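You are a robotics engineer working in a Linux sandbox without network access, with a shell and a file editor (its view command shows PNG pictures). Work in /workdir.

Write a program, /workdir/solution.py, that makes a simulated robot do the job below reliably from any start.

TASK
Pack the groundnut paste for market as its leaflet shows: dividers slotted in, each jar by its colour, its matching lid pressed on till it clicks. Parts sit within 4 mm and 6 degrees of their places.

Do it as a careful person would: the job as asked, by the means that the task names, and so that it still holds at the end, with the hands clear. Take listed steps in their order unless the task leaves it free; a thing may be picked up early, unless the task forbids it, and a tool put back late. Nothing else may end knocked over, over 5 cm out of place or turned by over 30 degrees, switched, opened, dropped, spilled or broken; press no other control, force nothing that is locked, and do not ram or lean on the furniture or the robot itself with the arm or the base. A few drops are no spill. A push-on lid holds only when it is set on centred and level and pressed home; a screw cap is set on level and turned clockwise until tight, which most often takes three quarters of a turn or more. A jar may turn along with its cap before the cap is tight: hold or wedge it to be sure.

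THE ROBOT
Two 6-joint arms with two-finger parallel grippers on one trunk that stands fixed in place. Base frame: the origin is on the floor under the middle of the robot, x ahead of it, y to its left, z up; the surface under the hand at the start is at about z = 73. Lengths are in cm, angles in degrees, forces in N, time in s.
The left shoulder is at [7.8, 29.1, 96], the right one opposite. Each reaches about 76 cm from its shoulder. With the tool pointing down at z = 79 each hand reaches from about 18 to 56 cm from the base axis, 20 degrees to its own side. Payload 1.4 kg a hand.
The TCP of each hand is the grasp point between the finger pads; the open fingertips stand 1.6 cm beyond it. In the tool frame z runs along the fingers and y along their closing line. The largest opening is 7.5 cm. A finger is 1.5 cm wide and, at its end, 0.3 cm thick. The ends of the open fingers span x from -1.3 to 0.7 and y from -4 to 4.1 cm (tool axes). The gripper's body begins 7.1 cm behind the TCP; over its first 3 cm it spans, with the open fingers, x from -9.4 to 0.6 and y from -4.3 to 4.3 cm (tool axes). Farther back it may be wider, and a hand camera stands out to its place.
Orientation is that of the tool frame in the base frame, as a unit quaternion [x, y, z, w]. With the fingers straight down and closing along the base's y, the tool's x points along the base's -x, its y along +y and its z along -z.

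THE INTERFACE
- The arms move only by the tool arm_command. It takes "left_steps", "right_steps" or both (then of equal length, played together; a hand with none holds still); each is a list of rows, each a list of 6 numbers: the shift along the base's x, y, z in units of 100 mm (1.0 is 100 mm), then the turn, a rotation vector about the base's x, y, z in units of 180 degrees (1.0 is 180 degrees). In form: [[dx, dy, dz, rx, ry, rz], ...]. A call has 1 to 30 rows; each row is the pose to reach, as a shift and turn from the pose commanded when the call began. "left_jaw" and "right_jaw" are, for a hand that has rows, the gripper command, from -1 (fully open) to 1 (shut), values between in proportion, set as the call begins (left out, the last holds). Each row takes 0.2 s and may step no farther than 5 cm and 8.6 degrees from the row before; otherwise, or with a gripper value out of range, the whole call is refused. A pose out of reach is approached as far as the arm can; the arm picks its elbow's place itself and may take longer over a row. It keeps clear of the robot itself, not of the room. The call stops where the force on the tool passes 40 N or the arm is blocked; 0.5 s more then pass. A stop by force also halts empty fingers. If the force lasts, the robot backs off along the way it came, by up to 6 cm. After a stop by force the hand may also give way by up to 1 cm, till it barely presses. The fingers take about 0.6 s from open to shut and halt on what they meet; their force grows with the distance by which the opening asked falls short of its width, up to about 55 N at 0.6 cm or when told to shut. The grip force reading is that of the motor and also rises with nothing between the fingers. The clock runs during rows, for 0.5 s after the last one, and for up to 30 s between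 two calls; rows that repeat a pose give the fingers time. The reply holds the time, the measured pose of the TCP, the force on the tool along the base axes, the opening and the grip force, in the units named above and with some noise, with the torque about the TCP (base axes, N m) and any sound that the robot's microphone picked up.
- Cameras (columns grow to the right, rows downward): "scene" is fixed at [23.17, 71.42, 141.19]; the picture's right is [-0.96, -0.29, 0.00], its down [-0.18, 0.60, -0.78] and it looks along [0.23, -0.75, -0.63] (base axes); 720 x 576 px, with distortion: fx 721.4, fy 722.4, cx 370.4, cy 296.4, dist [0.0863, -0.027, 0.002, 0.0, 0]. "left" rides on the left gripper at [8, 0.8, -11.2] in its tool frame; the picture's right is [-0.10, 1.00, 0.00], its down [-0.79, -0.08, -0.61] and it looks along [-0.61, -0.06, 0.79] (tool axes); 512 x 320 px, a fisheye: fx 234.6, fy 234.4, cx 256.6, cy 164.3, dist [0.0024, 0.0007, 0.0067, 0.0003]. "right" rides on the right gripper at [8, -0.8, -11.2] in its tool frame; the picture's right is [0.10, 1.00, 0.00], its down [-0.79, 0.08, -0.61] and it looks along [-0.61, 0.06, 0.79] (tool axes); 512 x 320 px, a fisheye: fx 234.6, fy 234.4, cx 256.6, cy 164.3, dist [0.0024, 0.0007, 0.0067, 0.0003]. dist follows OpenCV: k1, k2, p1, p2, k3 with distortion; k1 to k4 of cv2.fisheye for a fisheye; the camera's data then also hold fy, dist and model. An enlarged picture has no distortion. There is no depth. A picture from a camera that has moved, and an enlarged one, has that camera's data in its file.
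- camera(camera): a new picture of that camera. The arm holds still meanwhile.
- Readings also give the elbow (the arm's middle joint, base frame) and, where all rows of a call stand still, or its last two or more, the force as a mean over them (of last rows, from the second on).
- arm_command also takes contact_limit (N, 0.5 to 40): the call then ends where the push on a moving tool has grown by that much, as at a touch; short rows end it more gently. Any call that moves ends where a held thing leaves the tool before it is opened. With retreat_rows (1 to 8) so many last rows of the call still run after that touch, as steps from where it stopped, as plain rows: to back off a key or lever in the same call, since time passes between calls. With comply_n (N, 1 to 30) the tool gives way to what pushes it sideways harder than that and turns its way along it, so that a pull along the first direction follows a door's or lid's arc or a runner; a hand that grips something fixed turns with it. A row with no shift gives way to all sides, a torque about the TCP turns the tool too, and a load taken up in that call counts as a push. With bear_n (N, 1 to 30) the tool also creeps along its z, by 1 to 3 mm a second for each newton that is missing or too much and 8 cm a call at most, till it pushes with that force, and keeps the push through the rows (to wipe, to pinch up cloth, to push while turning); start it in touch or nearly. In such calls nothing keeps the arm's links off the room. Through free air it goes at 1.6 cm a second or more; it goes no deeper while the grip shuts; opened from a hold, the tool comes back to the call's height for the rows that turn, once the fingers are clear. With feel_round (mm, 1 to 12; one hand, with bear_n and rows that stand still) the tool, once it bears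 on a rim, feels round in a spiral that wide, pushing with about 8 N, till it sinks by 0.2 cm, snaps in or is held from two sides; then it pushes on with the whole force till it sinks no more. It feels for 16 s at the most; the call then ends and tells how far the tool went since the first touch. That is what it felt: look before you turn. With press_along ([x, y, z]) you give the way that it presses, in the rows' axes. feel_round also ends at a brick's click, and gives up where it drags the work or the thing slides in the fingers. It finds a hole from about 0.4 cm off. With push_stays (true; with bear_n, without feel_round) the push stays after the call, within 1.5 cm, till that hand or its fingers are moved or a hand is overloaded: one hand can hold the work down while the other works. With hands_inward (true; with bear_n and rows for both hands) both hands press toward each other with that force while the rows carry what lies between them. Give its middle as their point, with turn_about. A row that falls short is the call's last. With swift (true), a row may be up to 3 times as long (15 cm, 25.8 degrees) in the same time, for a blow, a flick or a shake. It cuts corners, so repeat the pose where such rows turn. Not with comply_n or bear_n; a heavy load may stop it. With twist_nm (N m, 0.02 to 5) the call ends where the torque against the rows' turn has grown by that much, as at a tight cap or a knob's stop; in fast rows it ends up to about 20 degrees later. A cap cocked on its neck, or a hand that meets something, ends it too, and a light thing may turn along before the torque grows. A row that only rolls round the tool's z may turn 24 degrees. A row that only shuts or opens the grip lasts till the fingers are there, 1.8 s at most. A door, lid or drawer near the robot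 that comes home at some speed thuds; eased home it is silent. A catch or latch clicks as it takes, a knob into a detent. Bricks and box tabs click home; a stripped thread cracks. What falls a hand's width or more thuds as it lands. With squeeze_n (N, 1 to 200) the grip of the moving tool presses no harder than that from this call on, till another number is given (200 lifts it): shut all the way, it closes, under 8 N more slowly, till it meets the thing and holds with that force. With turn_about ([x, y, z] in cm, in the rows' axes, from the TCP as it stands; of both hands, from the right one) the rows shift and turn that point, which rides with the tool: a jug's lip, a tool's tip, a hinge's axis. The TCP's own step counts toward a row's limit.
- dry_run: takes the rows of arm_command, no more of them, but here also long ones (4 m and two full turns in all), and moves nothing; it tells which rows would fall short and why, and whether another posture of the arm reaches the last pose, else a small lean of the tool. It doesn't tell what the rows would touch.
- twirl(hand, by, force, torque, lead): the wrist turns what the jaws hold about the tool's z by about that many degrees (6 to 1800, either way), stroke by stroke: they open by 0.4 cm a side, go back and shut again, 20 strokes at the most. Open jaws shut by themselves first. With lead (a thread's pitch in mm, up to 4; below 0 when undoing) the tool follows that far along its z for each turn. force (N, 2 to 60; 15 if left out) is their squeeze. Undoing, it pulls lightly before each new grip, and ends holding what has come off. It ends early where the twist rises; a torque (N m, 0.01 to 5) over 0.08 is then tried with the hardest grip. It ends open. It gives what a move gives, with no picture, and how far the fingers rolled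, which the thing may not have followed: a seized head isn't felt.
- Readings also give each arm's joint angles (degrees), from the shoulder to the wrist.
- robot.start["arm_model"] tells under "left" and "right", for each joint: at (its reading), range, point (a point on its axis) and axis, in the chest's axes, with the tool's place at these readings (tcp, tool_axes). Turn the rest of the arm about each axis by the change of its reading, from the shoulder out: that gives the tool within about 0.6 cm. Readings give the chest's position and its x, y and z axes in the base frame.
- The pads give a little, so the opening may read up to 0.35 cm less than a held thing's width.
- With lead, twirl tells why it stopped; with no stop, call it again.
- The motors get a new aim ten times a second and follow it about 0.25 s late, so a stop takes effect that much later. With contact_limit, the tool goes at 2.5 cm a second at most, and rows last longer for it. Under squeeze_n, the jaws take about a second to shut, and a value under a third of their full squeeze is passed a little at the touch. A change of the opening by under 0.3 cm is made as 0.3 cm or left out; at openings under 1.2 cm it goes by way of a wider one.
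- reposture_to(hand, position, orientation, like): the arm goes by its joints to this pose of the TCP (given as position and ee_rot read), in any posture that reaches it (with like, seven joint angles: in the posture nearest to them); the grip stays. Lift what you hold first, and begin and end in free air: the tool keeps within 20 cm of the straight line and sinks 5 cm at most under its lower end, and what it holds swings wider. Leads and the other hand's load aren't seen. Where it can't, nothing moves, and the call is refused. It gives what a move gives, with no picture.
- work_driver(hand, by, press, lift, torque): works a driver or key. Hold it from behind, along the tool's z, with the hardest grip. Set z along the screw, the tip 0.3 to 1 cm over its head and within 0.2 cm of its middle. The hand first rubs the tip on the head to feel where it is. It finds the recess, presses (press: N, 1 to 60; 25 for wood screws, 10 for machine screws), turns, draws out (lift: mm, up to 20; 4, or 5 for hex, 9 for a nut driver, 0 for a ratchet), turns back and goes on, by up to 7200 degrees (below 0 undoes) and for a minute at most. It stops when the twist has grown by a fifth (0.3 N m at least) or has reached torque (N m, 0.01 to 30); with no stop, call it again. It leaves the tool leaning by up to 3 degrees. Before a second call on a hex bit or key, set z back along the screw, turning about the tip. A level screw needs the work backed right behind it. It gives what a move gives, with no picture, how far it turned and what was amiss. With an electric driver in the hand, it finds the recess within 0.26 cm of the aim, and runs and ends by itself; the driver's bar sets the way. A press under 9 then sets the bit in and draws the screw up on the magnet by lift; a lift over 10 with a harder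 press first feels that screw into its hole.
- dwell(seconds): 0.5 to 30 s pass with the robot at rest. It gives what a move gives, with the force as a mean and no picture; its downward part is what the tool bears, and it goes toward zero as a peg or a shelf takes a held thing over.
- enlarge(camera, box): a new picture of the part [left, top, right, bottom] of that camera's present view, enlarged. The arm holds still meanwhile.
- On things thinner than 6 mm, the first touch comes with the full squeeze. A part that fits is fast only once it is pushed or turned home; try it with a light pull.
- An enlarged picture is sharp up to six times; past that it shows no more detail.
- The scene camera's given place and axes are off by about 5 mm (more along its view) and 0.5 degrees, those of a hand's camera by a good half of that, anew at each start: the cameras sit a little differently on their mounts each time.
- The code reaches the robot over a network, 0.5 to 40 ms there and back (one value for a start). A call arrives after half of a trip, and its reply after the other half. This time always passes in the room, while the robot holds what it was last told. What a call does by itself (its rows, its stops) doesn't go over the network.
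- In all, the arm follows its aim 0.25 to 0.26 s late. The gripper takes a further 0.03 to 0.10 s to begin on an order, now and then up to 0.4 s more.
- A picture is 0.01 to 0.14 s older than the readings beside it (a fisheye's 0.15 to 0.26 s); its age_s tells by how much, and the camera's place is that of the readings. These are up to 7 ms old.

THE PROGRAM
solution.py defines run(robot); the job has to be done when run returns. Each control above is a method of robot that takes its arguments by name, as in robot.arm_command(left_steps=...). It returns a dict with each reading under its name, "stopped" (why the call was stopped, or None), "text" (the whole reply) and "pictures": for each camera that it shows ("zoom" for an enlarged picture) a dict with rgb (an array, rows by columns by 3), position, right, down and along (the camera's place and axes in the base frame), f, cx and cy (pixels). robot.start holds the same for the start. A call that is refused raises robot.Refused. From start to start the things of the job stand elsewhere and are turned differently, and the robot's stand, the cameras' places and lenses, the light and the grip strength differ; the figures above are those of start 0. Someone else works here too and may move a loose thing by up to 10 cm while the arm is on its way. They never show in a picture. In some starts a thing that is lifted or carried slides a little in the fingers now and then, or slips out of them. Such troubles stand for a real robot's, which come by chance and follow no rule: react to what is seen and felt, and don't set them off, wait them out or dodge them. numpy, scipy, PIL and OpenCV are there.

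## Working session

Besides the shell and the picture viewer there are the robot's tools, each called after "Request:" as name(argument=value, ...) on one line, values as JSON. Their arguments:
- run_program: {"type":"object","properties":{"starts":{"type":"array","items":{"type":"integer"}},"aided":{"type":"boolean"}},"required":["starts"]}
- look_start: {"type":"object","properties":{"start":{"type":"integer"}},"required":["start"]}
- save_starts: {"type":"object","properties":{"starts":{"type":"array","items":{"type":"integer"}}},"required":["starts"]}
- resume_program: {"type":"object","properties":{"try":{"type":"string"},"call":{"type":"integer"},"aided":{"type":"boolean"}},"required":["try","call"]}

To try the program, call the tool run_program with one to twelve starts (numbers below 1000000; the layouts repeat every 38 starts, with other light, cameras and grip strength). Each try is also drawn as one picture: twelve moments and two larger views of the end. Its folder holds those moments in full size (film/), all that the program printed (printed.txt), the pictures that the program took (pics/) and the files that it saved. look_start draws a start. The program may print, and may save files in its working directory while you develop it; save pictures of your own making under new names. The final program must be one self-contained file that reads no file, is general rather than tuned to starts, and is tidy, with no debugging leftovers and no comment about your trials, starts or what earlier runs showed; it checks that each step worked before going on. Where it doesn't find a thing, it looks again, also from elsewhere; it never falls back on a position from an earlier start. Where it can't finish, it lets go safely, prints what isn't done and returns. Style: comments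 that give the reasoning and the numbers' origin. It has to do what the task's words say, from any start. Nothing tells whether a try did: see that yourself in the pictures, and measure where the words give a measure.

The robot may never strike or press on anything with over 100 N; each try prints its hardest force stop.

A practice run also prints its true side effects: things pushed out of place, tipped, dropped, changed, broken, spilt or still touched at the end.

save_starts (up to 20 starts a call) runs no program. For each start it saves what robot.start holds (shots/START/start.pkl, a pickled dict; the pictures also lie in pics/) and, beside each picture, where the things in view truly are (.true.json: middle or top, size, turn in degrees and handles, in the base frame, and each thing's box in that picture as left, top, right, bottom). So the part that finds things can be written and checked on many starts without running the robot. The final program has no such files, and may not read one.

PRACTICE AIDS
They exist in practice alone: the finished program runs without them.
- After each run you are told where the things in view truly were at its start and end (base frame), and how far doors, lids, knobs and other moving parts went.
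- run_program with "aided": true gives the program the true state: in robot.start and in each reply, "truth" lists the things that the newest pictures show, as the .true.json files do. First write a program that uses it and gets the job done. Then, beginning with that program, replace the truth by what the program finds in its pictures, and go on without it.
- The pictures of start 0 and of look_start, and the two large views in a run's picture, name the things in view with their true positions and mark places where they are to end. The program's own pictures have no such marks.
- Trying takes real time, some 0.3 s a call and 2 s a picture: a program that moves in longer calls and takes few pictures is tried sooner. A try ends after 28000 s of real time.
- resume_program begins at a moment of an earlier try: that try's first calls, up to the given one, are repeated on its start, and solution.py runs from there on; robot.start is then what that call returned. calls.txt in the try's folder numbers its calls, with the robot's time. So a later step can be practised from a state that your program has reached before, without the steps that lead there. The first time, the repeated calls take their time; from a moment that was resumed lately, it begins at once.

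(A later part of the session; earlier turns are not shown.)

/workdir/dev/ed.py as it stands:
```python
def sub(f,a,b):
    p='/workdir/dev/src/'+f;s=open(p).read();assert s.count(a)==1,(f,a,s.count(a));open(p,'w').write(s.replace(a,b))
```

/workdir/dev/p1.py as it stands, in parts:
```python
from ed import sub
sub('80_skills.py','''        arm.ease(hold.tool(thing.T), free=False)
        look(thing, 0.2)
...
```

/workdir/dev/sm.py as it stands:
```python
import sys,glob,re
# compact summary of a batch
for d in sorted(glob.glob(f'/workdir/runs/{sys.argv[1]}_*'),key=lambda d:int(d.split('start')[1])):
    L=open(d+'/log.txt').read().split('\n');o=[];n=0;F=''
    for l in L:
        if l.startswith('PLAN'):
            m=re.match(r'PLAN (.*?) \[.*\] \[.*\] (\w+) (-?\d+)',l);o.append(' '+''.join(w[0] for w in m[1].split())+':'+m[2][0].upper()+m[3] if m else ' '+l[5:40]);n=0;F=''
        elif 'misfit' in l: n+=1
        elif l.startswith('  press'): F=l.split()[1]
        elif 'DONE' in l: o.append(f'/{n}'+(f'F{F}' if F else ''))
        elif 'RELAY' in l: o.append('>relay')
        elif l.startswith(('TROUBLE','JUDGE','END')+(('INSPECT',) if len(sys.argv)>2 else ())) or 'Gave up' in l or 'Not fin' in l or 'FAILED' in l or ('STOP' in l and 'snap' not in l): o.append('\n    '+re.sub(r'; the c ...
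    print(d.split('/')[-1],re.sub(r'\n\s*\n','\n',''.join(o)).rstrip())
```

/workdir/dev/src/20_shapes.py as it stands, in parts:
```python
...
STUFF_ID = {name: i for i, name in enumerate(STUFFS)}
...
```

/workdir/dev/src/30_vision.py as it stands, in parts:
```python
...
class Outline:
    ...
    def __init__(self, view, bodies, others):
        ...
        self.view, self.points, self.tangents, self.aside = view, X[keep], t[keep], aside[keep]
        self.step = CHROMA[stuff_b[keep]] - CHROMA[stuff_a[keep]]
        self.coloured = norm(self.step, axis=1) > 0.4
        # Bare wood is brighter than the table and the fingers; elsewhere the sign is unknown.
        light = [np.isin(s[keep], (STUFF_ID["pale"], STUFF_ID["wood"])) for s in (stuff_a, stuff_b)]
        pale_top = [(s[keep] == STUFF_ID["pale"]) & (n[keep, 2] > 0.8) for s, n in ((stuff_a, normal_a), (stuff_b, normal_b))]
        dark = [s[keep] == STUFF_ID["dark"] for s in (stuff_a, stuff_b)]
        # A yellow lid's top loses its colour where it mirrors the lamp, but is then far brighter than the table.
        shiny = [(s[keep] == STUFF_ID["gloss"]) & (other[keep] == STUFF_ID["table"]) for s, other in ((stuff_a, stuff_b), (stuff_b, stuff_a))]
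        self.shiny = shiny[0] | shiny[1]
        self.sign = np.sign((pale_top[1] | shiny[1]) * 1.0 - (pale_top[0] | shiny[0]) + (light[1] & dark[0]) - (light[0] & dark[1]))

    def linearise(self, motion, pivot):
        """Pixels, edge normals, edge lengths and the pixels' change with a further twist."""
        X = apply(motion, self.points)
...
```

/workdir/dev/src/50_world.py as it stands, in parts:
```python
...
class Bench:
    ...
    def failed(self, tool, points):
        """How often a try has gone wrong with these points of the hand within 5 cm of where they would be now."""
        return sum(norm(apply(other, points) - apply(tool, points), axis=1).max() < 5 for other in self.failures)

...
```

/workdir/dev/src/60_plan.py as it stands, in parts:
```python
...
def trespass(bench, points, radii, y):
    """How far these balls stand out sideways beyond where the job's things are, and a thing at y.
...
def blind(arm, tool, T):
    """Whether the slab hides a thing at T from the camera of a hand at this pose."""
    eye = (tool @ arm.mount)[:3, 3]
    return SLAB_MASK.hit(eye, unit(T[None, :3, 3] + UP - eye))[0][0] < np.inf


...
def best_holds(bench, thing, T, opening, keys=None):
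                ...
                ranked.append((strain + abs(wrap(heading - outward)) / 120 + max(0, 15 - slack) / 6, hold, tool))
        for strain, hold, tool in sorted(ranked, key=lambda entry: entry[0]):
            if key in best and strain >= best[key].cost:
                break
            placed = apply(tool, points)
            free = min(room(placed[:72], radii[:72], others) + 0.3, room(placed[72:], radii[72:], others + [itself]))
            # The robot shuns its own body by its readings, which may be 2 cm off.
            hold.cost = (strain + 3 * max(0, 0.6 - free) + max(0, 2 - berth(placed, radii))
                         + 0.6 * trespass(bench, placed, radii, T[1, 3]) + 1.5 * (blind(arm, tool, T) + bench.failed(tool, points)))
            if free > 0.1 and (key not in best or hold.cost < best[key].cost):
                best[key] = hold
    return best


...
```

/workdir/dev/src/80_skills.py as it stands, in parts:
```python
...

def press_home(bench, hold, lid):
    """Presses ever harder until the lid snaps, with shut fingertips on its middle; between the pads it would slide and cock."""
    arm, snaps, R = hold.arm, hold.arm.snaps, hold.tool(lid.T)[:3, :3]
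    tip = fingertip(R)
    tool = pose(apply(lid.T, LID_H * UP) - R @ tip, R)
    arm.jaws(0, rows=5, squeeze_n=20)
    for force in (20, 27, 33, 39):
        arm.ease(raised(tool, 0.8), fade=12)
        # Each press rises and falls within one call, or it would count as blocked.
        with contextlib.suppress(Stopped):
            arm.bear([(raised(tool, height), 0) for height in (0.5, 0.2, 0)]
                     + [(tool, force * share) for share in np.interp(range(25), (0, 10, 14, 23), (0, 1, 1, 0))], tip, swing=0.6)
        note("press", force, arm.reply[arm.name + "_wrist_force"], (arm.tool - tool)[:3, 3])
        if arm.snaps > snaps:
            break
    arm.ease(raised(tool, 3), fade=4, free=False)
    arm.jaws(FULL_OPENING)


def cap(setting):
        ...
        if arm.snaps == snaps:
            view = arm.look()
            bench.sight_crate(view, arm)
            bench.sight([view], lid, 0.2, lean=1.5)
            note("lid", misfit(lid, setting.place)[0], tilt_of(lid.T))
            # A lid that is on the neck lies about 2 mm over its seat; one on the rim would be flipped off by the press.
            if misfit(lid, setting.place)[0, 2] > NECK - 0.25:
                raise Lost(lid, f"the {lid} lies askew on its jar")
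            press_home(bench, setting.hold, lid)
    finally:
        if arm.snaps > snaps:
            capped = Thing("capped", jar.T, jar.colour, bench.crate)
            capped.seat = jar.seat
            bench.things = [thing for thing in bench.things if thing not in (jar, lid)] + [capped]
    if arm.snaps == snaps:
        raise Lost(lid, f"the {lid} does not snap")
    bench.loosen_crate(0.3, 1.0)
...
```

```bash
cd /workdir/dev; cat > t_ed.py <<'EOF'
from ed import sub
sub('80_skills.py','def press_home(bench, hold, lid):\n    """Presses ever harder until the lid snaps, with shut fingertips on its middle; between the pads it would slide and cock."""',
 'def press_home(hold, lid):\n    """Presses ever harder until the lid snaps, with shut fingertips on its middle.\n\n    Between the pads it would slide and cock.\n    """')
sub('80_skills.py','press_home(bench, setting.hold, lid)','press_home(setting.hold, lid)')
sub('30_vision.py','''        shiny = [(s[keep] == STUFF_ID["gloss"]) & (other[keep] == STUFF_ID["table"]) for s, other in ((stuff_a, stuff_b), (stuff_b, stuff_a))]
        self.shiny = shiny[0] | shiny[1]
        self.sign = np.sign((pale_top[1] | shiny[1]) * 1.0 - (pale_top[0] | shiny[0]) + (light[1] & dark[0]) - (light[0] & dark[1]))
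''','''        shiny = [(s[keep] == STUFF_ID["gloss"]) & (other[keep] == STUFF_ID["table"])
                 for s, other in ((stuff_a, stuff_b), (stuff_b, stuff_a))]
        self.shiny = shiny[0] | shiny[1]
        self.sign = np.sign((pale_top[1] | shiny[1]) * 1.0 - (pale_top[0] | shiny[0])
                            + (light[1] & dark[0]) - (light[0] & dark[1]))
''')
sub('60_plan.py','''                         + 0.6 * trespass(bench, placed, radii, T[1, 3]) + 1.5 * (blind(arm, tool, T) + bench.failed(tool, points)))''',
'''                         + 0.6 * trespass(bench, placed, radii, T[1, 3])
                         + 1.5 * (blind(arm, tool, T) + bench.failed(tool, points)))''')
EOF
python3 t_ed.py; python3 fin.py /tmp/f.py; ./mk.sh dbg.py; sed -n 80,200p dbg.py
```

```text
unused in edges {'eye'}
2705 lines; long: [(2269, 131)]
    for t,n in zip(b.things,d.get('fixes',[])): t.fixes=n
    for t,(_,_,_,c,s) in zip(b.things,d['things']): t.carrier=None if c is None else b.things[c];t.seat=None if s is None else seats[s]
    for a,(a.rest,a.unsure,a.mount,a.given_mount,h,a.grip,ho) in zip(b.arms,d['arms']):
        a.held=None if h is None else b.things[h];a.hold=ho and Hold(ho[0],(a,ho[1],ho[2]),ho[3])
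    return b
def _truth():
    L=_B[0].robot.truth
    return (L['things'] if isinstance(L,dict) else L) or []
_look=Arm.look
def _l(self,wide=False):
    v=_look(self,wide);b=_B[0]
    if len(b.things)>10 and not wide:
        f=sys._getframe(1);snap(b,'L',arm=self.name,joints=v.joints,opening=self.opening,truth=_truth(),who=(f.f_code.co_name,f.f_back.f_code.co_name,f.f_back.f_back.f_code.co_name),pushed=f.f_locals.get('pushed'),N=_N[0])
    return v
Arm.look=_l
def _true_misfit(s):
    L=_truth();k=s.thing.kind
    C=[flat(*t['centre'][:2],t['foot_top_z'][0],t['yaw']) for t in L if 'crate' in t['name']]
    def near(kind,p): return min((t for t in L if kind in t['name'] and 'rack' not in t['name']),key=lambda t:norm(t['centre']-p),default=None)
    h=(3.1 if k=='capped' else s.thing.height/2);t=near('jar' if k=='capped' else k,apply(s.thing.T,h*UP))
    if not C or not t: return ''
    P=C[0]@s.seat
    if s.jar: P[:3,3]=near('jar',apply(s.jar.T,3.1*UP))['centre']+UP*(LID_SEAT-3.1)
    return f"TRUE {apply(inv(P),t['centre'])-h*UP} tilt {t['tilt']} dz {np.diff(t['foot_top_z'])[0]-2*h:.1f} EST {apply(inv(s.place)@s.thing.T,h*UP)-h*UP}"
def judge(robot):
    if not robot.truth: return
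    b=_B[0];a=b.arms[1]
    try: list(lookouts(b,[a],[(10,0,0)]))
    except Exception as e: log('judge',e)
    L=robot.truth;L=L['things'] if isinstance(L,dict) else L
    C=[flat(*t['centre'][:2],TABLE,t['yaw']) for t in L if 'crate' in t['name']]
    if not C: return log('JUDGE no crate')
    o='';n=0
    for t in L:
        k=[k for k in('long','short','lid','jar') if k in t['name']]
        if not k or 'rack' in t['name']: continue
        k=k[0];p=apply(inv(C[0]),t['centre'])-UP*{'jar':JAR_H,'lid':LID_H}.get(k,BOARD_H)/2
        e=min((p-s[:3,3] for st in STEPS if st[0]==k for s in st[2]),key=norm,default=np.ones(3)*9)
        if norm(e)<3: n+=1;o+=f' {k[0]}{norm(e[:2])*10:.0f}/{e[2]*10:.0f}'+('!' if norm(e)>.37 else '')
    log("JUDGE",n,o);park(a)
def guarded(f):
    def run(robot):
        robot=Proxy(robot)
        try: f(robot)
        except Exception as e:
            tb=traceback.extract_tb(e.__traceback__);print('FAILED',repr(e),[(x.name,x.lineno) for x in tb][-5:])
        judge(robot)
        pickle.dump(_LOG,open('log.pkl','wb'));log('END calls',robot.n,'clock',_LOG[-1][5] if _LOG else 0,'real',round(time.time()-_T0),'cpu',round(time.process_time()))
    return run
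run=guarded(run)
```

Request:
run_program(starts=[230,241,243,246,252,253,254,259,261,264,250,265], aided=false)

```text
start 230: the program ran to its end; ended at 2002 s after 980 calls; force stops 0; side effects: none; picture: runs/058_start230/film.png
truly, at the start (base frame, cm): market crate middle [55.8, -10.1, 75.3], turned -89.0 degrees; long divider middle [45.2, -8.3, 75.6], turned -89.0 degrees; short divider middle [36.8, -8.4, 75.6], turned -89.0 degrees; short divider middle [41.0, -8.3, 75.6], turned -89.0 degrees; smooth paste jar middle [67.3, 6.6, 76.1], turned -162.0 degrees; smooth paste jar middle [55.5, 17.1, 76.1], turned -84.0 degrees; smooth paste jar middle [42.0, 7.7, 76.1], turned -59.0 degrees; crunchy paste jar middle [69.7, 16.1, 76.1], turned -168.0 degrees; crunchy paste jar middle [58.8, 8.0, 76.1], turned -75.0 degrees; crunchy paste jar middle [46.4, 16.7, 76.1], turned -51.0 degrees; jar lid middle [68.7, -34.7, 73.8], turned 174.0 degrees; jar lid middle [55.8, -26.2, 73.8], turned -1.0 degrees; jar lid middle [40.5, -34.0, 73.8], turned -1.0 degrees; jar lid middle [68.9, -23.6, 73.8], turned -20.0 degrees; jar lid middle [58.6, -33.9, 73.8], turned 94.0 degrees; jar lid middle [38.6, -23.2, 73.8], turned 176.0 degrees
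truly, at the end (base frame, cm): market crate middle [48.4, -10.5, 75.3], turned -88.0 degrees; long divider middle [48.5, -10.5, 75.6], turned -88.0 degrees; short divider middle [48.3, -7.1, 75.6], turned -178.0 degrees; short divider middle [48.6, -13.7, 75.6], turned -178.0 degrees; smooth paste jar middle [45.2, -17.4, 76.9], turned 171.0 degrees; smooth paste jar middle [44.9, -4.1, 76.9], turned -123.0 degrees; smooth paste jar middle [45.0, -10.5, 76.9], turned -61.0 degrees; crunchy paste jar middle [52.0, -16.9, 76.9], turned -161.0 degrees; crunchy paste jar middle [51.5, -3.7, 76.9], turned -97.0 degrees; crunchy paste jar middle [51.8, -10.2, 76.9], turned -74.0 degrees; jar lid middle [44.9, -4.1, 79.6], turned -170.0 degrees; jar lid middle [45.3, -17.4, 79.7], turned 42.0 degrees; jar lid middle [45.0, -10.5, 79.7], turned 20.0 degrees; jar lid middle [52.0, -16.9, 79.6], turned -40.0 degrees; jar lid middle [51.5, -3.7, 79.6], turned 118.0 degrees; jar lid middle [51.8, -10.2, 79.6], turned -161.0 degrees
The crate is packed.

start 241: the program ran to its end; ended at 2071 s after 1064 calls; force stops 0; side effects: none; picture: runs/058_start241/film.png
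truly, at the start (base frame, cm): market crate middle [55.5, 6.7, 75.3], turned -87.0 degrees; long divider middle [41.9, 5.9, 75.6], turned -98.0 degrees; short divider middle [33.6, 7.0, 75.6], turned -98.0 degrees; short divider middle [37.7, 6.5, 75.6], turned -98.0 degrees; smooth paste jar middle [70.3, 8.2, 76.1], turned 66.0 degrees; smooth paste jar middle [67.2, 23.8, 76.1], turned 35.0 degrees; smooth paste jar middle [37.7, 21.8, 76.1], turned -55.0 degrees; crunchy paste jar middle [68.5, 33.0, 76.1], turned 133.0 degrees; crunchy paste jar middle [50.3, 23.1, 76.1], turned -89.0 degrees; crunchy paste jar middle [47.3, 31.7, 76.1], turned 77.0 degrees; jar lid middle [72.5, -25.9, 73.8], turned -154.0 degrees; jar lid middle [55.7, -14.4, 73.8], turned 20.0 degrees; jar lid middle [42.5, -20.2, 73.8], turned 12.0 degrees; jar lid middle [70.0, -7.4, 73.8], turned -32.0 degrees; jar lid middle [59.3, -24.9, 73.8], turned -95.0 degrees; jar lid middle [45.5, -12.2, 73.8], turned -81.0 degrees
truly, at the end (base frame, cm): market crate middle [55.5, 6.5, 75.3], turned -84.0 degrees; long divider middle [55.5, 6.5, 75.6], turned -84.0 degrees; short divider middle [55.8, 3.2, 75.6], turned 6.0 degrees; short divider middle [55.1, 9.8, 75.6], turned 6.0 degrees; smooth paste jar middle [52.2, 6.2, 76.9], turned 68.0 degrees; smooth paste jar middle [52.8, -0.4, 76.9], turned -7.0 degrees; smooth paste jar middle [51.3, 12.8, 76.9], turned -73.0 degrees; crunchy paste jar middle [59.5, 0.2, 76.9], turned 85.0 degrees; crunchy paste jar middle [57.9, 13.5, 76.9], turned -119.0 degrees; crunchy paste jar middle [58.7, 6.9, 76.9], turned -54.0 degrees; jar lid middle [52.2, 6.2, 79.6], turned -108.0 degrees; jar lid middle [52.8, -0.4, 79.6], turned 11.0 degrees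; jar lid middle [51.3, 12.8, 79.6], turned 46.0 degrees; jar lid middle [58.7, 6.9, 79.6], turned -36.0 degrees; jar lid middle [59.5, 0.2, 79.6], turned -12.0 degrees; jar lid middle [57.9, 13.5, 79.6], turned -52.0 degrees
The crate is packed.

start 243: the program ran to its end; ended at 2304 s after 1173 calls; force stops 0; side effects: none; picture: runs/058_start243/film.png
truly, at the start (base frame, cm): market crate middle [61.0, -0.6, 75.3], turned 174.0 degrees; long divider middle [41.5, 2.0, 75.6], turned -75.0 degrees; short divider middle [33.4, -0.2, 75.6], turned -75.0 degrees; short divider middle [37.5, 0.9, 75.6], turned -75.0 degrees; smooth paste jar middle [63.2, 16.4, 76.1], turned -128.0 degrees; smooth paste jar middle [53.9, 26.9, 76.1], turned -80.0 degrees; smooth paste jar middle [42.0, 18.5, 76.1], turned -86.0 degrees; crunchy paste jar middle [67.0, 28.1, 76.1], turned -33.0 degrees; crunchy paste jar middle [54.3, 16.0, 76.1], turned -101.0 degrees; crunchy paste jar middle [40.4, 27.0, 76.1], turned -73.0 degrees; jar lid middle [71.4, -28.6, 73.8], turned -129.0 degrees; jar lid middle [54.4, -20.0, 73.8], turned 23.0 degrees; jar lid middle [40.3, -25.1, 73.8], turned 40.0 degrees; jar lid middle [63.3, -19.9, 73.8], turned 12.0 degrees; jar lid middle [54.4, -29.8, 73.8], turned 14.0 degrees; jar lid middle [43.9, -12.6, 73.8], turned -3.0 degrees
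truly, at the end (base frame, cm): market crate middle [54.0, 1.0, 75.3], turned 151.0 degrees; long divider middle [54.0, 1.1, 75.6], turned -29.0 degrees; short divider middle [51.0, 2.6, 75.6], turned -119.0 degrees; short divider middle [56.8, -0.6, 75.6], turned -119.0 degrees; smooth paste jar middle [55.6, 3.9, 76.9], turned 179.0 degrees; smooth paste jar middle [61.2, 0.7, 76.9], turned -175.0 degrees; smooth paste jar middle [49.7, 6.9, 76.9], turned -60.0 degrees; crunchy paste jar middle [52.4, -1.8, 76.9], turned -108.0 degrees; crunchy paste jar middle [46.7, 1.3, 76.9], turned -159.0 degrees; crunchy paste jar middle [58.4, -5.0, 76.9], turned -139.0 degrees; jar lid middle [61.2, 0.7, 79.6], turned -95.0 degrees; jar lid middle [49.7, 6.9, 79.6], turned 50.0 degrees; jar lid middle [55.6, 3.9, 79.6], turned 94.0 degrees; jar lid middle [58.4, -5.0, 79.6], turned 4.0 degrees; jar lid middle [46.7, 1.3, 79.6], turned 19.0 degrees; jar lid middle [52.4, -1.8, 79.6], turned -26.0 degrees
Trouble: the right arm was stopped: out of reach.
The crate is packed.

start 246: the program ran to its end; ended at 2058 s after 1032 calls; force stops 0; side effects: none; picture: runs/058_start246/film.png
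truly, at the start (base frame, cm): market crate middle [54.6, 6.5, 75.3], turned -90.0 degrees; long divider middle [42.0, 1.2, 75.6], turned -71.0 degrees; short divider middle [34.1, -1.5, 75.6], turned -71.0 degrees; short divider middle [38.0, -0.2, 75.6], turned -71.0 degrees; smooth paste jar middle [68.3, 9.6, 76.1], turned 159.0 degrees; smooth paste jar middle [54.5, 31.9, 76.1], turned -85.0 degrees; smooth paste jar middle [38.3, 20.9, 76.1], turned -137.0 degrees; crunchy paste jar middle [63.5, 25.6, 76.1], turned -39.0 degrees; crunchy paste jar middle [50.9, 23.3, 76.1], turned -96.0 degrees; crunchy paste jar middle [39.4, 31.2, 76.1], turned 168.0 degrees; jar lid middle [74.8, -23.7, 73.8], turned 113.0 degrees; jar lid middle [68.5, -2.3, 73.8], turned -179.0 degrees; jar lid middle [38.1, -24.4, 73.8], turned -109.0 degrees; jar lid middle [61.7, -12.2, 73.8], turned -149.0 degrees; jar lid middle [58.9, -21.0, 73.8], turned -161.0 degrees; jar lid middle [40.6, -15.7, 73.8], turned 75.0 degrees
truly, at the end (base frame, cm): market crate middle [53.4, 6.8, 75.3], turned -91.0 degrees; long divider middle [53.4, 6.7, 75.6], turned -91.0 degrees; short divider middle [53.3, 3.5, 75.6], turned -1.0 degrees; short divider middle [53.4, 10.1, 75.6], turned -1.0 degrees; smooth paste jar middle [50.1, 13.6, 76.9], turned 155.0 degrees; smooth paste jar middle [50.0, 6.7, 76.9], turned -106.0 degrees; smooth paste jar middle [50.1, 0.1, 76.9], turned -168.0 degrees; crunchy paste jar middle [56.6, 6.6, 76.9], turned -80.0 degrees; crunchy paste jar middle [56.8, 13.3, 76.9], turned -142.0 degrees; crunchy paste jar middle [56.7, 0.0, 76.9], turned 47.0 degrees; jar lid middle [50.1, 13.6, 79.6], turned 154.0 degrees; jar lid middle [50.1, 0.1, 79.6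], turned 164.0 degrees; jar lid middle [50.0, 6.7, 79.6], turned -104.0 degrees; jar lid middle [56.7, 0.0, 79.6], turned -137.0 degrees; jar lid middle [56.8, 13.3, 79.7], turned -123.0 degrees; jar lid middle [56.6, 6.6, 79.6], turned 124.0 degrees
The crate is packed.

start 252: the program ran to its end; ended at 1995 s after 993 calls; force stops 0; side effects: none; picture: runs/058_start252/film.png
truly, at the start (base frame, cm): market crate middle [59.5, 4.3, 75.3], turned 161.0 degrees; long divider middle [40.5, 7.9, 75.6], turned -79.0 degrees; short divider middle [32.2, 6.3, 75.6], turned -79.0 degrees; short divider middle [36.3, 7.1, 75.6], turned -79.0 degrees; smooth paste jar middle [65.6, 24.5, 76.1], turned -103.0 degrees; smooth paste jar middle [54.5, 31.9, 76.1], turned -85.0 degrees; smooth paste jar middle [42.6, 23.1, 76.1], turned -71.0 degrees; crunchy paste jar middle [66.3, 33.1, 76.1], turned -162.0 degrees; crunchy paste jar middle [54.3, 19.3, 76.1], turned -7.0 degrees; crunchy paste jar middle [44.1, 32.8, 76.1], turned -66.0 degrees; jar lid middle [77.4, -18.4, 73.8], turned -131.0 degrees; jar lid middle [52.5, -11.5, 73.8], turned -8.0 degrees; jar lid middle [46.5, -23.4, 73.8], turned 159.0 degrees; jar lid middle [64.1, -13.2, 73.8], turned 42.0 degrees; jar lid middle [59.8, -22.2, 73.8], turned -21.0 degrees; jar lid middle [42.8, -11.1, 73.8], turned 100.0 degrees
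truly, at the end (base frame, cm): market crate middle [53.6, 4.0, 75.3], turned 151.0 degrees; long divider middle [53.6, 4.1, 75.6], turned -29.0 degrees; short divider middle [56.4, 2.4, 75.6], turned -119.0 degrees; short divider middle [50.8, 5.7, 75.6], turned -119.0 degrees; smooth paste jar middle [61.0, 3.6, 76.9], turned -131.0 degrees; smooth paste jar middle [55.3, 6.9, 76.9], turned -76.0 degrees; smooth paste jar middle [49.4, 10.2, 76.9], turned -46.0 degrees; crunchy paste jar middle [57.7, -2.2, 76.9], turned 158.0 degrees; crunchy paste jar middle [46.2, 4.4, 76.9], turned -63.0 degrees; crunchy paste jar middle [51.9, 1.1, 76.9], turned -122.0 degrees; jar lid middle [49.4, 10.2, 79.6], turned -70.0 degrees; jar lid middle [61.0, 3.6, 79.6], turned -2.0 degrees; jar lid middle [55.3, 6.9, 79.6], turned -175.0 degrees; jar lid middle [57.7, -2.2, 79.6], turned 54.0 degrees; jar lid middle [46.2, 4.4, 79.6], turned -9.0 degrees; jar lid middle [51.9, 1.1, 79.6], turned 86.0 degrees
The crate is packed.

start 253: the program ran to its end; ended at 1937 s after 940 calls; force stops 0; side effects: none; picture: runs/058_start253/film.png
truly, at the start (base frame, cm): market crate middle [58.7, -4.7, 75.3], turned -171.0 degrees; long divider middle [40.2, -3.1, 75.6], turned -82.0 degrees; short divider middle [31.9, -4.2, 75.6], turned -82.0 degrees; short divider middle [36.1, -3.6, 75.6], turned -82.0 degrees; smooth paste jar middle [69.5, 9.6, 76.1], turned -110.0 degrees; smooth paste jar middle [58.4, 22.9, 76.1], turned -174.0 degrees; smooth paste jar middle [37.5, 12.1, 76.1], turned -89.0 degrees; crunchy paste jar middle [70.0, 19.5, 76.1], turned 23.0 degrees; crunchy paste jar middle [47.4, 10.9, 76.1], turned -111.0 degrees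; crunchy paste jar middle [57.8, 13.8, 76.1], turned -76.0 degrees; jar lid middle [63.7, -31.6, 73.8], turned 39.0 degrees; jar lid middle [57.0, -20.2, 73.8], turned 18.0 degrees; jar lid middle [35.6, -33.9, 73.8], turned 28.0 degrees; jar lid middle [66.7, -19.9, 73.8], turned 165.0 degrees; jar lid middle [49.0, -31.2, 73.8], turned 143.0 degrees; jar lid middle [40.9, -18.3, 73.8], turned -175.0 degrees
truly, at the end (base frame, cm): market crate middle [53.0, 0.7, 75.3], turned -156.0 degrees; long divider middle [53.1, 0.7, 75.6], turned -156.0 degrees; short divider middle [56.0, 2.0, 75.6], turned -66.0 degrees; short divider middle [50.1, -0.7, 75.6], turned -66.0 degrees; smooth paste jar middle [57.8, 6.5, 76.9], turned -125.0 degrees; smooth paste jar middle [45.6, 1.1, 76.9], turned 174.0 degrees; smooth paste jar middle [51.7, 3.8, 76.9], turned -81.0 degrees; crunchy paste jar middle [60.6, 0.4, 76.9], turned 9.0 degrees; crunchy paste jar middle [54.6, -2.2, 76.9], turned -110.0 degrees; crunchy paste jar middle [48.4, -5.0, 76.9], turned -71.0 degrees; jar lid middle [51.7, 3.8, 79.6], turned 86.0 degrees; jar lid middle [45.6, 1.1, 79.6], turned 46.0 degrees; jar lid middle [57.8, 6.5, 79.6], turned 75.0 degrees; jar lid middle [60.6, 0.4, 79.6], turned -176.0 degrees; jar lid middle [54.6, -2.2, 79.6], turned 174.0 degrees; jar lid middle [48.4, -5.0, 79.6], turned 165.0 degrees
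The crate is packed.

start 254: the program ran to its end; ended at 2530 s after 1253 calls; force stops 0; side effects: none; picture: runs/058_start254/film.png
truly, at the start (base frame, cm): market crate middle [61.5, 6.5, 75.3], turned -90.0 degrees; long divider middle [48.4, 5.7, 75.6], turned -97.0 degrees; short divider middle [40.1, 6.7, 75.6], turned -97.0 degrees; short divider middle [44.3, 6.2, 75.6], turned -97.0 degrees; smooth paste jar middle [75.5, 12.2, 76.1], turned -71.0 degrees; smooth paste jar middle [56.9, 29.6, 76.1], turned -80.0 degrees; smooth paste jar middle [41.1, 23.3, 76.1], turned 37.0 degrees; crunchy paste jar middle [70.9, 28.3, 76.1], turned 150.0 degrees; crunchy paste jar middle [60.4, 22.0, 76.1], turned 92.0 degrees; crunchy paste jar middle [40.4, 33.3, 76.1], turned 86.0 degrees; jar lid middle [70.6, -20.4, 73.8], turned -146.0 degrees; jar lid middle [63.0, -11.6, 73.8], turned -10.0 degrees; jar lid middle [45.0, -24.3, 73.8], turned 77.0 degrees; jar lid middle [75.0, -2.7, 73.8], turned 90.0 degrees; jar lid middle [56.7, -24.2, 73.8], turned 68.0 degrees; jar lid middle [50.5, -10.0, 73.8], turned -50.0 degrees
truly, at the end (base frame, cm): market crate middle [57.7, 4.1, 75.3], turned -113.0 degrees; long divider middle [57.7, 4.2, 75.6], turned -113.0 degrees; short divider middle [56.4, 1.1, 75.6], turned -23.0 degrees; short divider middle [59.0, 7.2, 75.6], turned -23.0 degrees; smooth paste jar middle [52.0, -0.6, 76.9], turned -119.0 degrees; smooth paste jar middle [57.1, 11.5, 76.9], turned -104.0 degrees; smooth paste jar middle [54.7, 5.3, 76.9], turned 19.0 degrees; crunchy paste jar middle [58.2, -3.3, 76.9], turned 80.0 degrees; crunchy paste jar middle [63.4, 8.9, 76.9], turned 70.0 degrees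; crunchy paste jar middle [60.9, 3.0, 76.9], turned -26.0 degrees; jar lid middle [57.1, 11.5, 79.6], turned -90.0 degrees; jar lid middle [52.0, -0.6, 79.6], turned 0.0 degrees; jar lid middle [54.7, 5.3, 79.6], turned 116.0 degrees; jar lid middle [60.9, 3.0, 79.6], turned 112.0 degrees; jar lid middle [63.4, 8.9, 79.6], turned 117.0 degrees; jar lid middle [58.2, -3.3, 79.6], turned -60.0 degrees
Trouble: the red jar is not where it was.
The crate is packed.

start 259: the program ran to its end; ended at 2336 s after 1202 calls; force stops 0; side effects: none; picture: runs/058_start259/film.png
truly, at the start (base frame, cm): market crate middle [56.5, 6.5, 75.3], turned -90.0 degrees; long divider middle [39.4, 6.0, 75.6], turned -91.0 degrees; short divider middle [31.0, 6.2, 75.6], turned -91.0 degrees; short divider middle [35.2, 6.1, 75.6], turned -91.0 degrees; smooth paste jar middle [67.2, 23.6, 76.1], turned -102.0 degrees; smooth paste jar middle [50.8, 32.3, 76.1], turned 35.0 degrees; smooth paste jar middle [43.0, 22.0, 76.1], turned -62.0 degrees; crunchy paste jar middle [60.0, 32.5, 76.1], turned -99.0 degrees; crunchy paste jar middle [54.8, 22.2, 76.1], turned -78.0 degrees; crunchy paste jar middle [36.2, 31.2, 76.1], turned 70.0 degrees; jar lid middle [69.0, -14.5, 73.8], turned 74.0 degrees; jar lid middle [53.9, -9.6, 73.8], turned 23.0 degrees; jar lid middle [42.4, -18.7, 73.8], turned 33.0 degrees; jar lid middle [69.5, 1.7, 73.8], turned 6.0 degrees; jar lid middle [60.3, -23.6, 73.8], turned -19.0 degrees; jar lid middle [35.0, -9.3, 73.8], turned 1.0 degrees
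truly, at the end (base frame, cm): market crate middle [52.9, 8.0, 75.3], turned -91.0 degrees; long divider middle [53.0, 8.0, 75.6], turned -91.0 degrees; short divider middle [53.0, 11.4, 75.6], turned -1.0 degrees; short divider middle [52.9, 4.7, 75.6], turned -1.0 degrees; smooth paste jar middle [49.5, 1.4, 76.9], turned -101.0 degrees; smooth paste jar middle [49.8, 14.7, 76.9], turned -14.0 degrees; smooth paste jar middle [49.7, 7.9, 76.9], turned -77.0 degrees; crunchy paste jar middle [56.3, 7.9, 76.9], turned -133.0 degrees; crunchy paste jar middle [56.3, 14.6, 76.9], turned -74.0 degrees; crunchy paste jar middle [56.2, 1.3, 76.9], turned -55.0 degrees; jar lid middle [49.7, 7.9, 79.6], turned 115.0 degrees; jar lid middle [49.5, 1.4, 79.6], turned 56.0 degrees; jar lid middle [49.8, 14.7, 79.6], turned 79.0 degrees; jar lid middle [56.3, 7.9, 79.6], turned 23.0 degrees; jar lid middle [56.2, 1.3, 79.6], turned 17.0 degrees; jar lid middle [56.3, 14.6, 79.6], turned 7.0 degrees
Trouble: the red lid is not where it was.
Trouble: the red lid is not where it was.
Trouble: the left arm was stopped: stopped in row 12 (left hand): the held thing left the tool; the commanded pose is now the measured one.
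The crate is packed.

start 261: the program ran to its end; ended at 2541 s after 1310 calls; force stops 0; side effects: none; picture: runs/058_start261/film.png
truly, at the start (base frame, cm): market crate middle [60.3, 6.0, 75.3], turned -85.0 degrees; long divider middle [46.5, 5.1, 75.6], turned -79.0 degrees; short divider middle [38.2, 3.6, 75.6], turned -79.0 degrees; short divider middle [42.4, 4.4, 75.6], turned -79.0 degrees; smooth paste jar middle [68.6, 23.4, 76.1], turned 94.0 degrees; smooth paste jar middle [54.5, 31.9, 76.1], turned -85.0 degrees; smooth paste jar middle [43.4, 20.5, 76.1], turned 12.0 degrees; crunchy paste jar middle [63.3, 32.3, 76.1], turned -60.0 degrees; crunchy paste jar middle [54.8, 23.0, 76.1], turned -73.0 degrees; crunchy paste jar middle [35.5, 31.0, 76.1], turned -46.0 degrees; jar lid middle [77.1, -16.5, 73.8], turned -49.0 degrees; jar lid middle [54.3, -10.3, 73.8], turned 6.0 degrees; jar lid middle [36.1, -14.7, 73.8], turned -167.0 degrees; jar lid middle [67.9, -11.6, 73.8], turned -4.0 degrees; jar lid middle [56.0, -20.8, 73.8], turned 149.0 degrees; jar lid middle [45.8, -13.4, 73.8], turned -20.0 degrees
truly, at the end (base frame, cm): market crate middle [54.7, 8.6, 75.3], turned -79.0 degrees; long divider middle [54.7, 8.6, 75.6], turned -79.0 degrees; short divider middle [55.3, 5.4, 75.6], turned 11.0 degrees; short divider middle [54.0, 11.9, 75.6], turned 11.0 degrees; smooth paste jar middle [52.8, 1.5, 76.9], turned 65.0 degrees; smooth paste jar middle [51.4, 8.1, 76.9], turned -116.0 degrees; smooth paste jar middle [50.3, 14.5, 76.9], turned 0.0 degrees; crunchy paste jar middle [59.3, 2.7, 76.9], turned -115.0 degrees; crunchy paste jar middle [57.8, 9.4, 76.9], turned -102.0 degrees;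 crunchy paste jar middle [56.8, 15.6, 76.9], turned -92.0 degrees; jar lid middle [50.3, 14.5, 79.6], turned -25.0 degrees; jar lid middle [52.8, 1.5, 79.6], turned 21.0 degrees; jar lid middle [51.4, 8.1, 79.6], turned -134.0 degrees; jar lid middle [56.8, 15.6, 79.6], turned 43.0 degrees; jar lid middle [57.8, 9.4, 79.7], turned 177.0 degrees; jar lid middle [59.3, 2.7, 79.6], turned 0.0 degrees
Trouble: the crate is not where it was.
The crate is packed.

start 264: the program ran to its end; ended at 1968 s after 995 calls; force stops 0; side effects: none; picture: runs/058_start264/film.png
truly, at the start (base frame, cm): market crate middle [56.0, -5.0, 75.3], turned -89.0 degrees; long divider middle [40.7, 4.0, 75.6], turned -105.0 degrees; short divider middle [32.6, 6.2, 75.6], turned -105.0 degrees; short divider middle [36.6, 5.1, 75.6], turned -105.0 degrees; smooth paste jar middle [69.1, 8.8, 76.1], turned 19.0 degrees; smooth paste jar middle [56.8, 22.8, 76.1], turned -5.0 degrees; smooth paste jar middle [49.8, 12.4, 76.1], turned -126.0 degrees; crunchy paste jar middle [69.5, 17.6, 76.1], turned 68.0 degrees; crunchy paste jar middle [59.0, 11.3, 76.1], turned 1.0 degrees; crunchy paste jar middle [45.7, 23.0, 76.1], turned -59.0 degrees; jar lid middle [72.5, -33.5, 73.8], turned -118.0 degrees; jar lid middle [53.4, -20.7, 73.8], turned -5.0 degrees; jar lid middle [44.8, -32.9, 73.8], turned 45.0 degrees; jar lid middle [68.4, -24.0, 73.8], turned 160.0 degrees; jar lid middle [55.4, -32.4, 73.8], turned 17.0 degrees; jar lid middle [38.5, -14.1, 73.8], turned -8.0 degrees
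truly, at the end (base frame, cm): market crate middle [51.8, -5.3, 75.3], turned -89.0 degrees; long divider middle [51.9, -5.3, 75.6], turned -89.0 degrees; short divider middle [51.8, -1.9, 75.6], turned -179.0 degrees; short divider middle [51.9, -8.6, 75.6], turned -179.0 degrees; smooth paste jar middle [48.5, -12.1, 76.9], turned 1.0 degrees; smooth paste jar middle [48.5, 1.2, 76.9], turned -44.0 degrees; smooth paste jar middle [48.6, -5.4, 76.9], turned -171.0 degrees; crunchy paste jar middle [55.2, -5.2, 76.9], turned 31.0 degrees; crunchy paste jar middle [55.1, 1.4, 76.9], turned -19.0 degrees; crunchy paste jar middle [55.4, -11.9, 76.9], turned -82.0 degrees; jar lid middle [48.6, -5.4, 79.6], turned -85.0 degrees; jar lid middle [48.5, 1.2, 79.6], turned -19.0 degrees; jar lid middle [48.5, -12.1, 79.6], turned 63.0 degrees; jar lid middle [55.1, 1.4, 79.6], turned -163.0 degrees; jar lid middle [55.2, -5.2, 79.6], turned 44.0 degrees; jar lid middle [55.4, -11.9, 79.6], turned -14.0 degrees
Trouble: the crate is not where it was.
The crate is packed.

start 250: the program ran to its end; ended at 1572 s after 777 calls; force stops 0; side effects: none; picture: runs/058_start250/film.png
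truly, at the start (base frame, cm): market crate middle [41.5, -3.5, 75.3], turned -90.0 degrees; long divider middle [26.8, -3.1, 75.6], turned -95.0 degrees; short divider middle [18.4, -2.5, 75.6], turned -95.0 degrees; short divider middle [22.6, -2.8, 75.6], turned -95.0 degrees; smooth paste jar middle [52.3, 13.4, 76.1], turned 12.0 degrees; smooth paste jar middle [41.8, 21.0, 76.1], turned -92.0 degrees; smooth paste jar middle [28.4, 14.3, 76.1], turned -180.0 degrees; crunchy paste jar middle [54.8, 21.4, 76.1], turned -102.0 degrees; crunchy paste jar middle [41.4, 13.6, 76.1], turned -94.0 degrees; crunchy paste jar middle [20.6, 10.8, 76.1], turned -115.0 degrees; jar lid middle [52.7, -26.1, 73.8], turned -122.0 degrees; jar lid middle [42.9, -20.0, 73.8], turned -25.0 degrees; jar lid middle [20.9, -29.0, 73.8], turned 84.0 degrees; jar lid middle [55.8, -5.1, 73.8], turned 108.0 degrees; jar lid middle [35.8, -30.4, 73.8], turned 48.0 degrees; jar lid middle [25.3, -19.3, 73.8], turned -10.0 degrees
truly, at the end (base frame, cm): market crate middle [39.7, -3.5, 75.3], turned -89.0 degrees; long divider middle [39.6, -3.5, 75.6], turned -89.0 degrees; short divider middle [39.6, -0.3, 75.6], turned -179.0 degrees; short divider middle [39.7, -6.8, 75.6], turned -179.0 degrees; smooth paste jar middle [36.3, -10.0, 76.9], turned -12.0 degrees; smooth paste jar middle [36.3, -3.6, 76.9], turned -140.0 degrees; smooth paste jar middle [36.3, 3.1, 76.9], turned 156.0 degrees; crunchy paste jar middle [42.9, -3.5, 76.9], turned -145.0 degrees; crunchy paste jar middle [42.8, 3.0, 76.9], turned -106.0 degrees; crunchy paste jar middle [43.1, -10.1, 76.9], turned -68.0 degrees; jar lid middle [36.3, 3.1, 79.6], turned -67.0 degrees; jar lid middle [36.3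, -10.0, 79.6], turned 31.0 degrees; jar lid middle [36.3, -3.6, 79.6], turned -157.0 degrees; jar lid middle [42.9, -3.5, 79.6], turned 100.0 degrees; jar lid middle [43.1, -10.1, 79.6], turned -7.0 degrees; jar lid middle [42.8, 3.0, 79.6], turned 34.0 degrees
The crate is packed.

start 265: the program ran to its end; ended at 1555 s after 800 calls; force stops 0; side effects: none; picture: runs/058_start265/film.png
truly, at the start (base frame, cm): market crate middle [48.1, 5.8, 75.3], turned -86.0 degrees; long divider middle [34.8, 4.4, 75.6], turned -104.0 degrees; short divider middle [26.7, 6.4, 75.6], turned -104.0 degrees; short divider middle [30.7, 5.4, 75.6], turned -104.0 degrees; smooth paste jar middle [55.4, 24.6, 76.1], turned -101.0 degrees; smooth paste jar middle [47.1, 31.2, 76.1], turned 174.0 degrees; smooth paste jar middle [33.3, 22.7, 76.1], turned 70.0 degrees; crunchy paste jar middle [68.0, 36.2, 76.1], turned -71.0 degrees; crunchy paste jar middle [47.2, 22.2, 76.1], turned -96.0 degrees; crunchy paste jar middle [37.5, 31.6, 76.1], turned -60.0 degrees; jar lid middle [57.8, -23.7, 73.8], turned -148.0 degrees; jar lid middle [43.8, -12.8, 73.8], turned 34.0 degrees; jar lid middle [24.1, -8.2, 73.8], turned -8.0 degrees; jar lid middle [53.0, -13.4, 73.8], turned -79.0 degrees; jar lid middle [34.0, -22.2, 73.8], turned -48.0 degrees; jar lid middle [32.8, -12.0, 73.8], turned 0.0 degrees
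truly, at the end (base frame, cm): market crate middle [45.4, 6.8, 75.3], turned -86.0 degrees; long divider middle [45.4, 6.8, 75.6], turned -86.0 degrees; short divider middle [45.6, 3.4, 75.6], turned -176.0 degrees; short divider middle [45.1, 10.1, 75.6], turned 4.0 degrees; smooth paste jar middle [42.2, 6.5, 76.9], turned -142.0 degrees; smooth paste jar middle [42.5, -0.3, 76.9], turned 131.0 degrees; smooth paste jar middle [41.6, 13.1, 76.9], turned 47.0 degrees; crunchy paste jar middle [49.2, 0.4, 76.9], turned -109.0 degrees; crunchy paste jar middle [48.3, 13.6, 76.9], turned -126.0 degrees; crunchy paste jar middle [48.7, 7.0, 76.9], turned -91.0 degrees; jar lid middle [42.5, -0.3, 79.6], turned -139.0 degrees; jar lid middle [42.2, 6.5, 79.6], turned 29.0 degrees; jar lid middle [41.6, 13.1, 79.6], turned 11.0 degrees; jar lid middle [48.7, 7.0, 79.6], turned -58.0 degrees; jar lid middle [49.2, 0.4, 79.6], turned -41.0 degrees; jar lid middle [48.3, 13.6, 79.6], turned 27.0 degrees
Trouble: the left arm was stopped: out of reach.
The crate is packed.
```

```bash
cd /workdir/dev; python3 sm.py 058; ls ../runs/058_start230 | grep -v "^[fLs][0-9]"
```

```text
058_start230  sr:L12/0 sc:R12/0 ld:R19/6 sd:R12/8 sd:R12/13 rj:L49>relay rj:R26/5 rj:R41/6 rj:L32/5 yj:L49/7 yj:R19/5 yj:L19/6 rl:R41>relay rl:R12/4F27 rl:R19/4F20 rl:R19/4F20 yl:R12/4F27 yl:R37>relay yl:L19/4F27 yl:R12/4F27 f:R19/2 f:R19/3 f:R19/3 f:R12/2 f:R12/3
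    END calls 980 clock 2001.6 real 2165 cpu 271
058_start241  ld:L19/15 sd:L19/5 sd:L19/6 f:L53 rj:L37/5 rj:L32/6 rj:L26/5 yj:L37/5 yj:L19/5 yj:L19/5 rl:R37/4F20 rl:R53>relay rl:L32/4F20 rl:L26/9F20 yl:R26/4F20 yl:R12>relay yl:R45>relay yl:L26/4F20 yl:L12/5F20 f:L32/5 f:L26/3 f:L19/3 f:L12/3 f:L19/4 f:L26/2
    END calls 1064 clock 2071.0 real 2135 cpu 220
058_start243  sr:L12/0 sc:L19/0 ld:L19/17 sd:R32/6 sd:R26/5 rj:L12>relay rj:R32/8 rj:L37/6 rj:L19/5 yj:L41/6 yj:L32/6 yj:L19/5 rl:R32
    TROUBLE the right arm was stopped: out of reach travel 1458 glide 971 _p 2792 play 941 call 551
    rl:R32/4F20 rl:R26/4F20 rl:R19/9F27 yl:R41/5F20 yl:R12>relay yl:R12>relay yl:L26/4F20 yl:L19/4F20 f:R26/2 f:R19/2 f:L41/3 f:L26/2 f:R32/4 f:R26/3 f:R41/3 f:R26/4 f:R19/2
    END calls 1173 clock 2303.6 real 2528 cpu 316
058_start246  ld:L19/8 sd:L19/6 sd:L12/7 d:R52/0 f:R45 d:R64/0 rj:L32/5 rj:L26/5 rj:L26/6 yj:L45>relay yj:L19/5 yj:L19/5 yj:L19/5 rl:R32/4F27 rl:L26/4F27 rl:R19>relay rl:L19/10F27 yl:R41>relay yl:R12>relay yl:L19/4F20 yl:L19/4F20 yl:R26/4F20 f:L32/3 f:L19/3 f:L12/2
    END calls 1032 clock 2057.6 real 2134 cpu 263
058_start250  sr:R12/0 ld:R12/7 sd:R12/6 sd:R12/7 rj:L19/5 rj:R12/5 rj:L19/5 yj:L19/5 yj:R19/5 yj:L19/5 rl:R12/4F20 rl:R26/4F20 rl:L19/4F20 yl:R19/4F20 yl:R19/4F27 yl:R-22/4F20 f:R19/2 f:L19/3 f:L12/2
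    END calls 777 clock 1572.4 real 1719 cpu 197
058_start252  sr:L12/0 sc:L19/0 ld:L26/6 sd:R37/5 sd:R26/10 d:R56/0 rj:L41/7 rj:L26/5 rj:L19/5 yj:L37/5 yj:L26/5 yj:L19/6 rl:R32/4F20 rl:L26/4F27 rl:R26/4F20 yl:L37/15F20 yl:R12>relay yl:R45>relay yl:L26/4F27 yl:L12/6F20 f:R32/3 f:R26/3 f:L12/3 f:L37/2 f:L12/3
    END calls 993 clock 1995.1 real 2220 cpu 272
058_start253  sr:L12/0 sc:R19/0 sc:R12/0 ld:R26/6 sd:L32/29 sd:L19/5 rj:L41/5 rj:L32/5 rj:L26/5 yj:L49/5 yj:L19/6 yj:L19/5 rl:R41/4F20 rl:R26/4F20 rl:R19/4F20 yl:R12>relay yl:L26/4F20 yl:R32/4F20 yl:R19/4F20 f:R19/4 f:L26/3 f:L12/3
    END calls 940 clock 1936.8 real 2302 cpu 412
058_start254  sr:R12/0 sc:L26/0 ld:R32/8 sd:L26/10 sd:L26/7 d:L60/0 d:R60/0 rj:L45
    TROUBLE the red jar is not where it was take 1807 grip 1760 look 1749 sight 1171 call 359
    rj:L41/5 rj:L41/6 rj:L53>relay rj:R32/7 yj:L26/5 yj:L26/5 yj:L45>relay yj:R26/5 d:R56/0 rl:R12>relay rl:L41/4F20 rl:R45/10F20 rl:R32/4F20 yl:R45>relay yl:L26/4F27 yl:R12>relay yl:L26/5F20 yl:R26/9F20 f:R41/2 f:L26/4 f:L32/2 f:R26/2
    END calls 1253 clock 2530.1 real 2578 cpu 328
058_start259  sc:L12/0 ld:L26/8 sd:L12/13 sd:L19/15 d:R56
    TROUBLE the red lid is not where it was fetch_far_thing 2460 drag 2406 draw_along 2386 sight 1171 call 293
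    d:R56
    TROUBLE the red lid is not where it was fetch_far_thing 2460 drag 2406 draw_along 2386 sight 1171 call 325
    d:R56/0 rj:L32/5 rj:L26/5 rj:L26/5 yj:L19/5 yj:L12/5 yj:L41
    SOUND/STOP  stopped in row 12 left hand: the held thing left the tool 1137.4 call 586
    TROUBLE the left arm was stopped: stopped in row 12 left hand: the held thing left the tool travel 1458 glide 971 _p 2792 play 941 call 586
    suf:L44 yj:L19/5 rl:R32/9F20 rl:L26/4F20 rl:R37>relay rl:L26/4F20 yl:R26/9F20 yl:R12>relay yl:L12/4F27 yl:R45>relay yl:L19/4F20 f:L26/2 f:L26/3 f:L19/3 f:L12/2 f:L12/4
    END calls 1202 clock 2335.8 real 2408 cpu 286
058_start261  sr:L12/0 sc:L19/0 ld:L19/15 sd:L26/8 sd:L12/6 d:R56/0 rj:L37/5 rj:L32/5 rj:L26/5 yj:L41/5 yj:L19/5 yj:L19/5 rl:L32/9F27 rl:R45>relay rl:R12>relay rl:L26/4F20 rl:L19/4F20 yl:R26/9F20 yl:L19/4F20 yl:R41>relay yl:L12/4F20 f:L32
    TROUBLE the crate is not where it was straighten 2645 centre 2094 look 1935 sight_crate 1148 call 913
   /7 f:L32/5 f:L26/4 f:L19/4 f:L12/2 f:L19/3 f:L19/4 f:L26/3 f:L26/3 f:L37/2
    END calls 1310 clock 2540.8 real 2760 cpu 333
058_start264  ld:R26/9 sd:R26/13 sd:R12/5 rj:L32/6 rj:L12>relay rj:R26/5 rj:L41/5 yj:L45/5 yj:L19/5 yj:L26/5 rl:R37>relay rl:L26/6 rl:R26/4F20 rl:R19/4F20 yl:R45>relay yl:R12/10F20 yl:R19/4F20 yl:R19/4F20 f:R26
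    TROUBLE the crate is not where it was straighten 2645 centre 2094 look 1935 sight_crate 1148 call 847
   /5 f:R26/2 f:R12/4 f:L19/2
    END calls 995 clock 1967.8 real 2081 cpu 237
058_start265  ld:L12/5 sd:R19/5 sd:L12/6 rj:L37/5 rj:L19/5 rj:L19/5 yj:L19/5 yj:L19/5 yj:L19/5 rl:R19/4F20 rl:R26/4F20 rl:L12/4F20 yl:R19/4F20 yl:L26/4F20 yl:L12
    TROUBLE the left arm was stopped: out of reach grip 1778 ease 991 _p 2792 play 941 call 621
    yl:L-3/4F20 f:L19/3 f:L12/4 f:L12/2 f:L12/2 f:L12/2
    END calls 800 clock 1554.9 real 1682 cpu 189
calls.txt
film
film.png
log.pkl
log.txt
pics
printed.txt
solution.py
```

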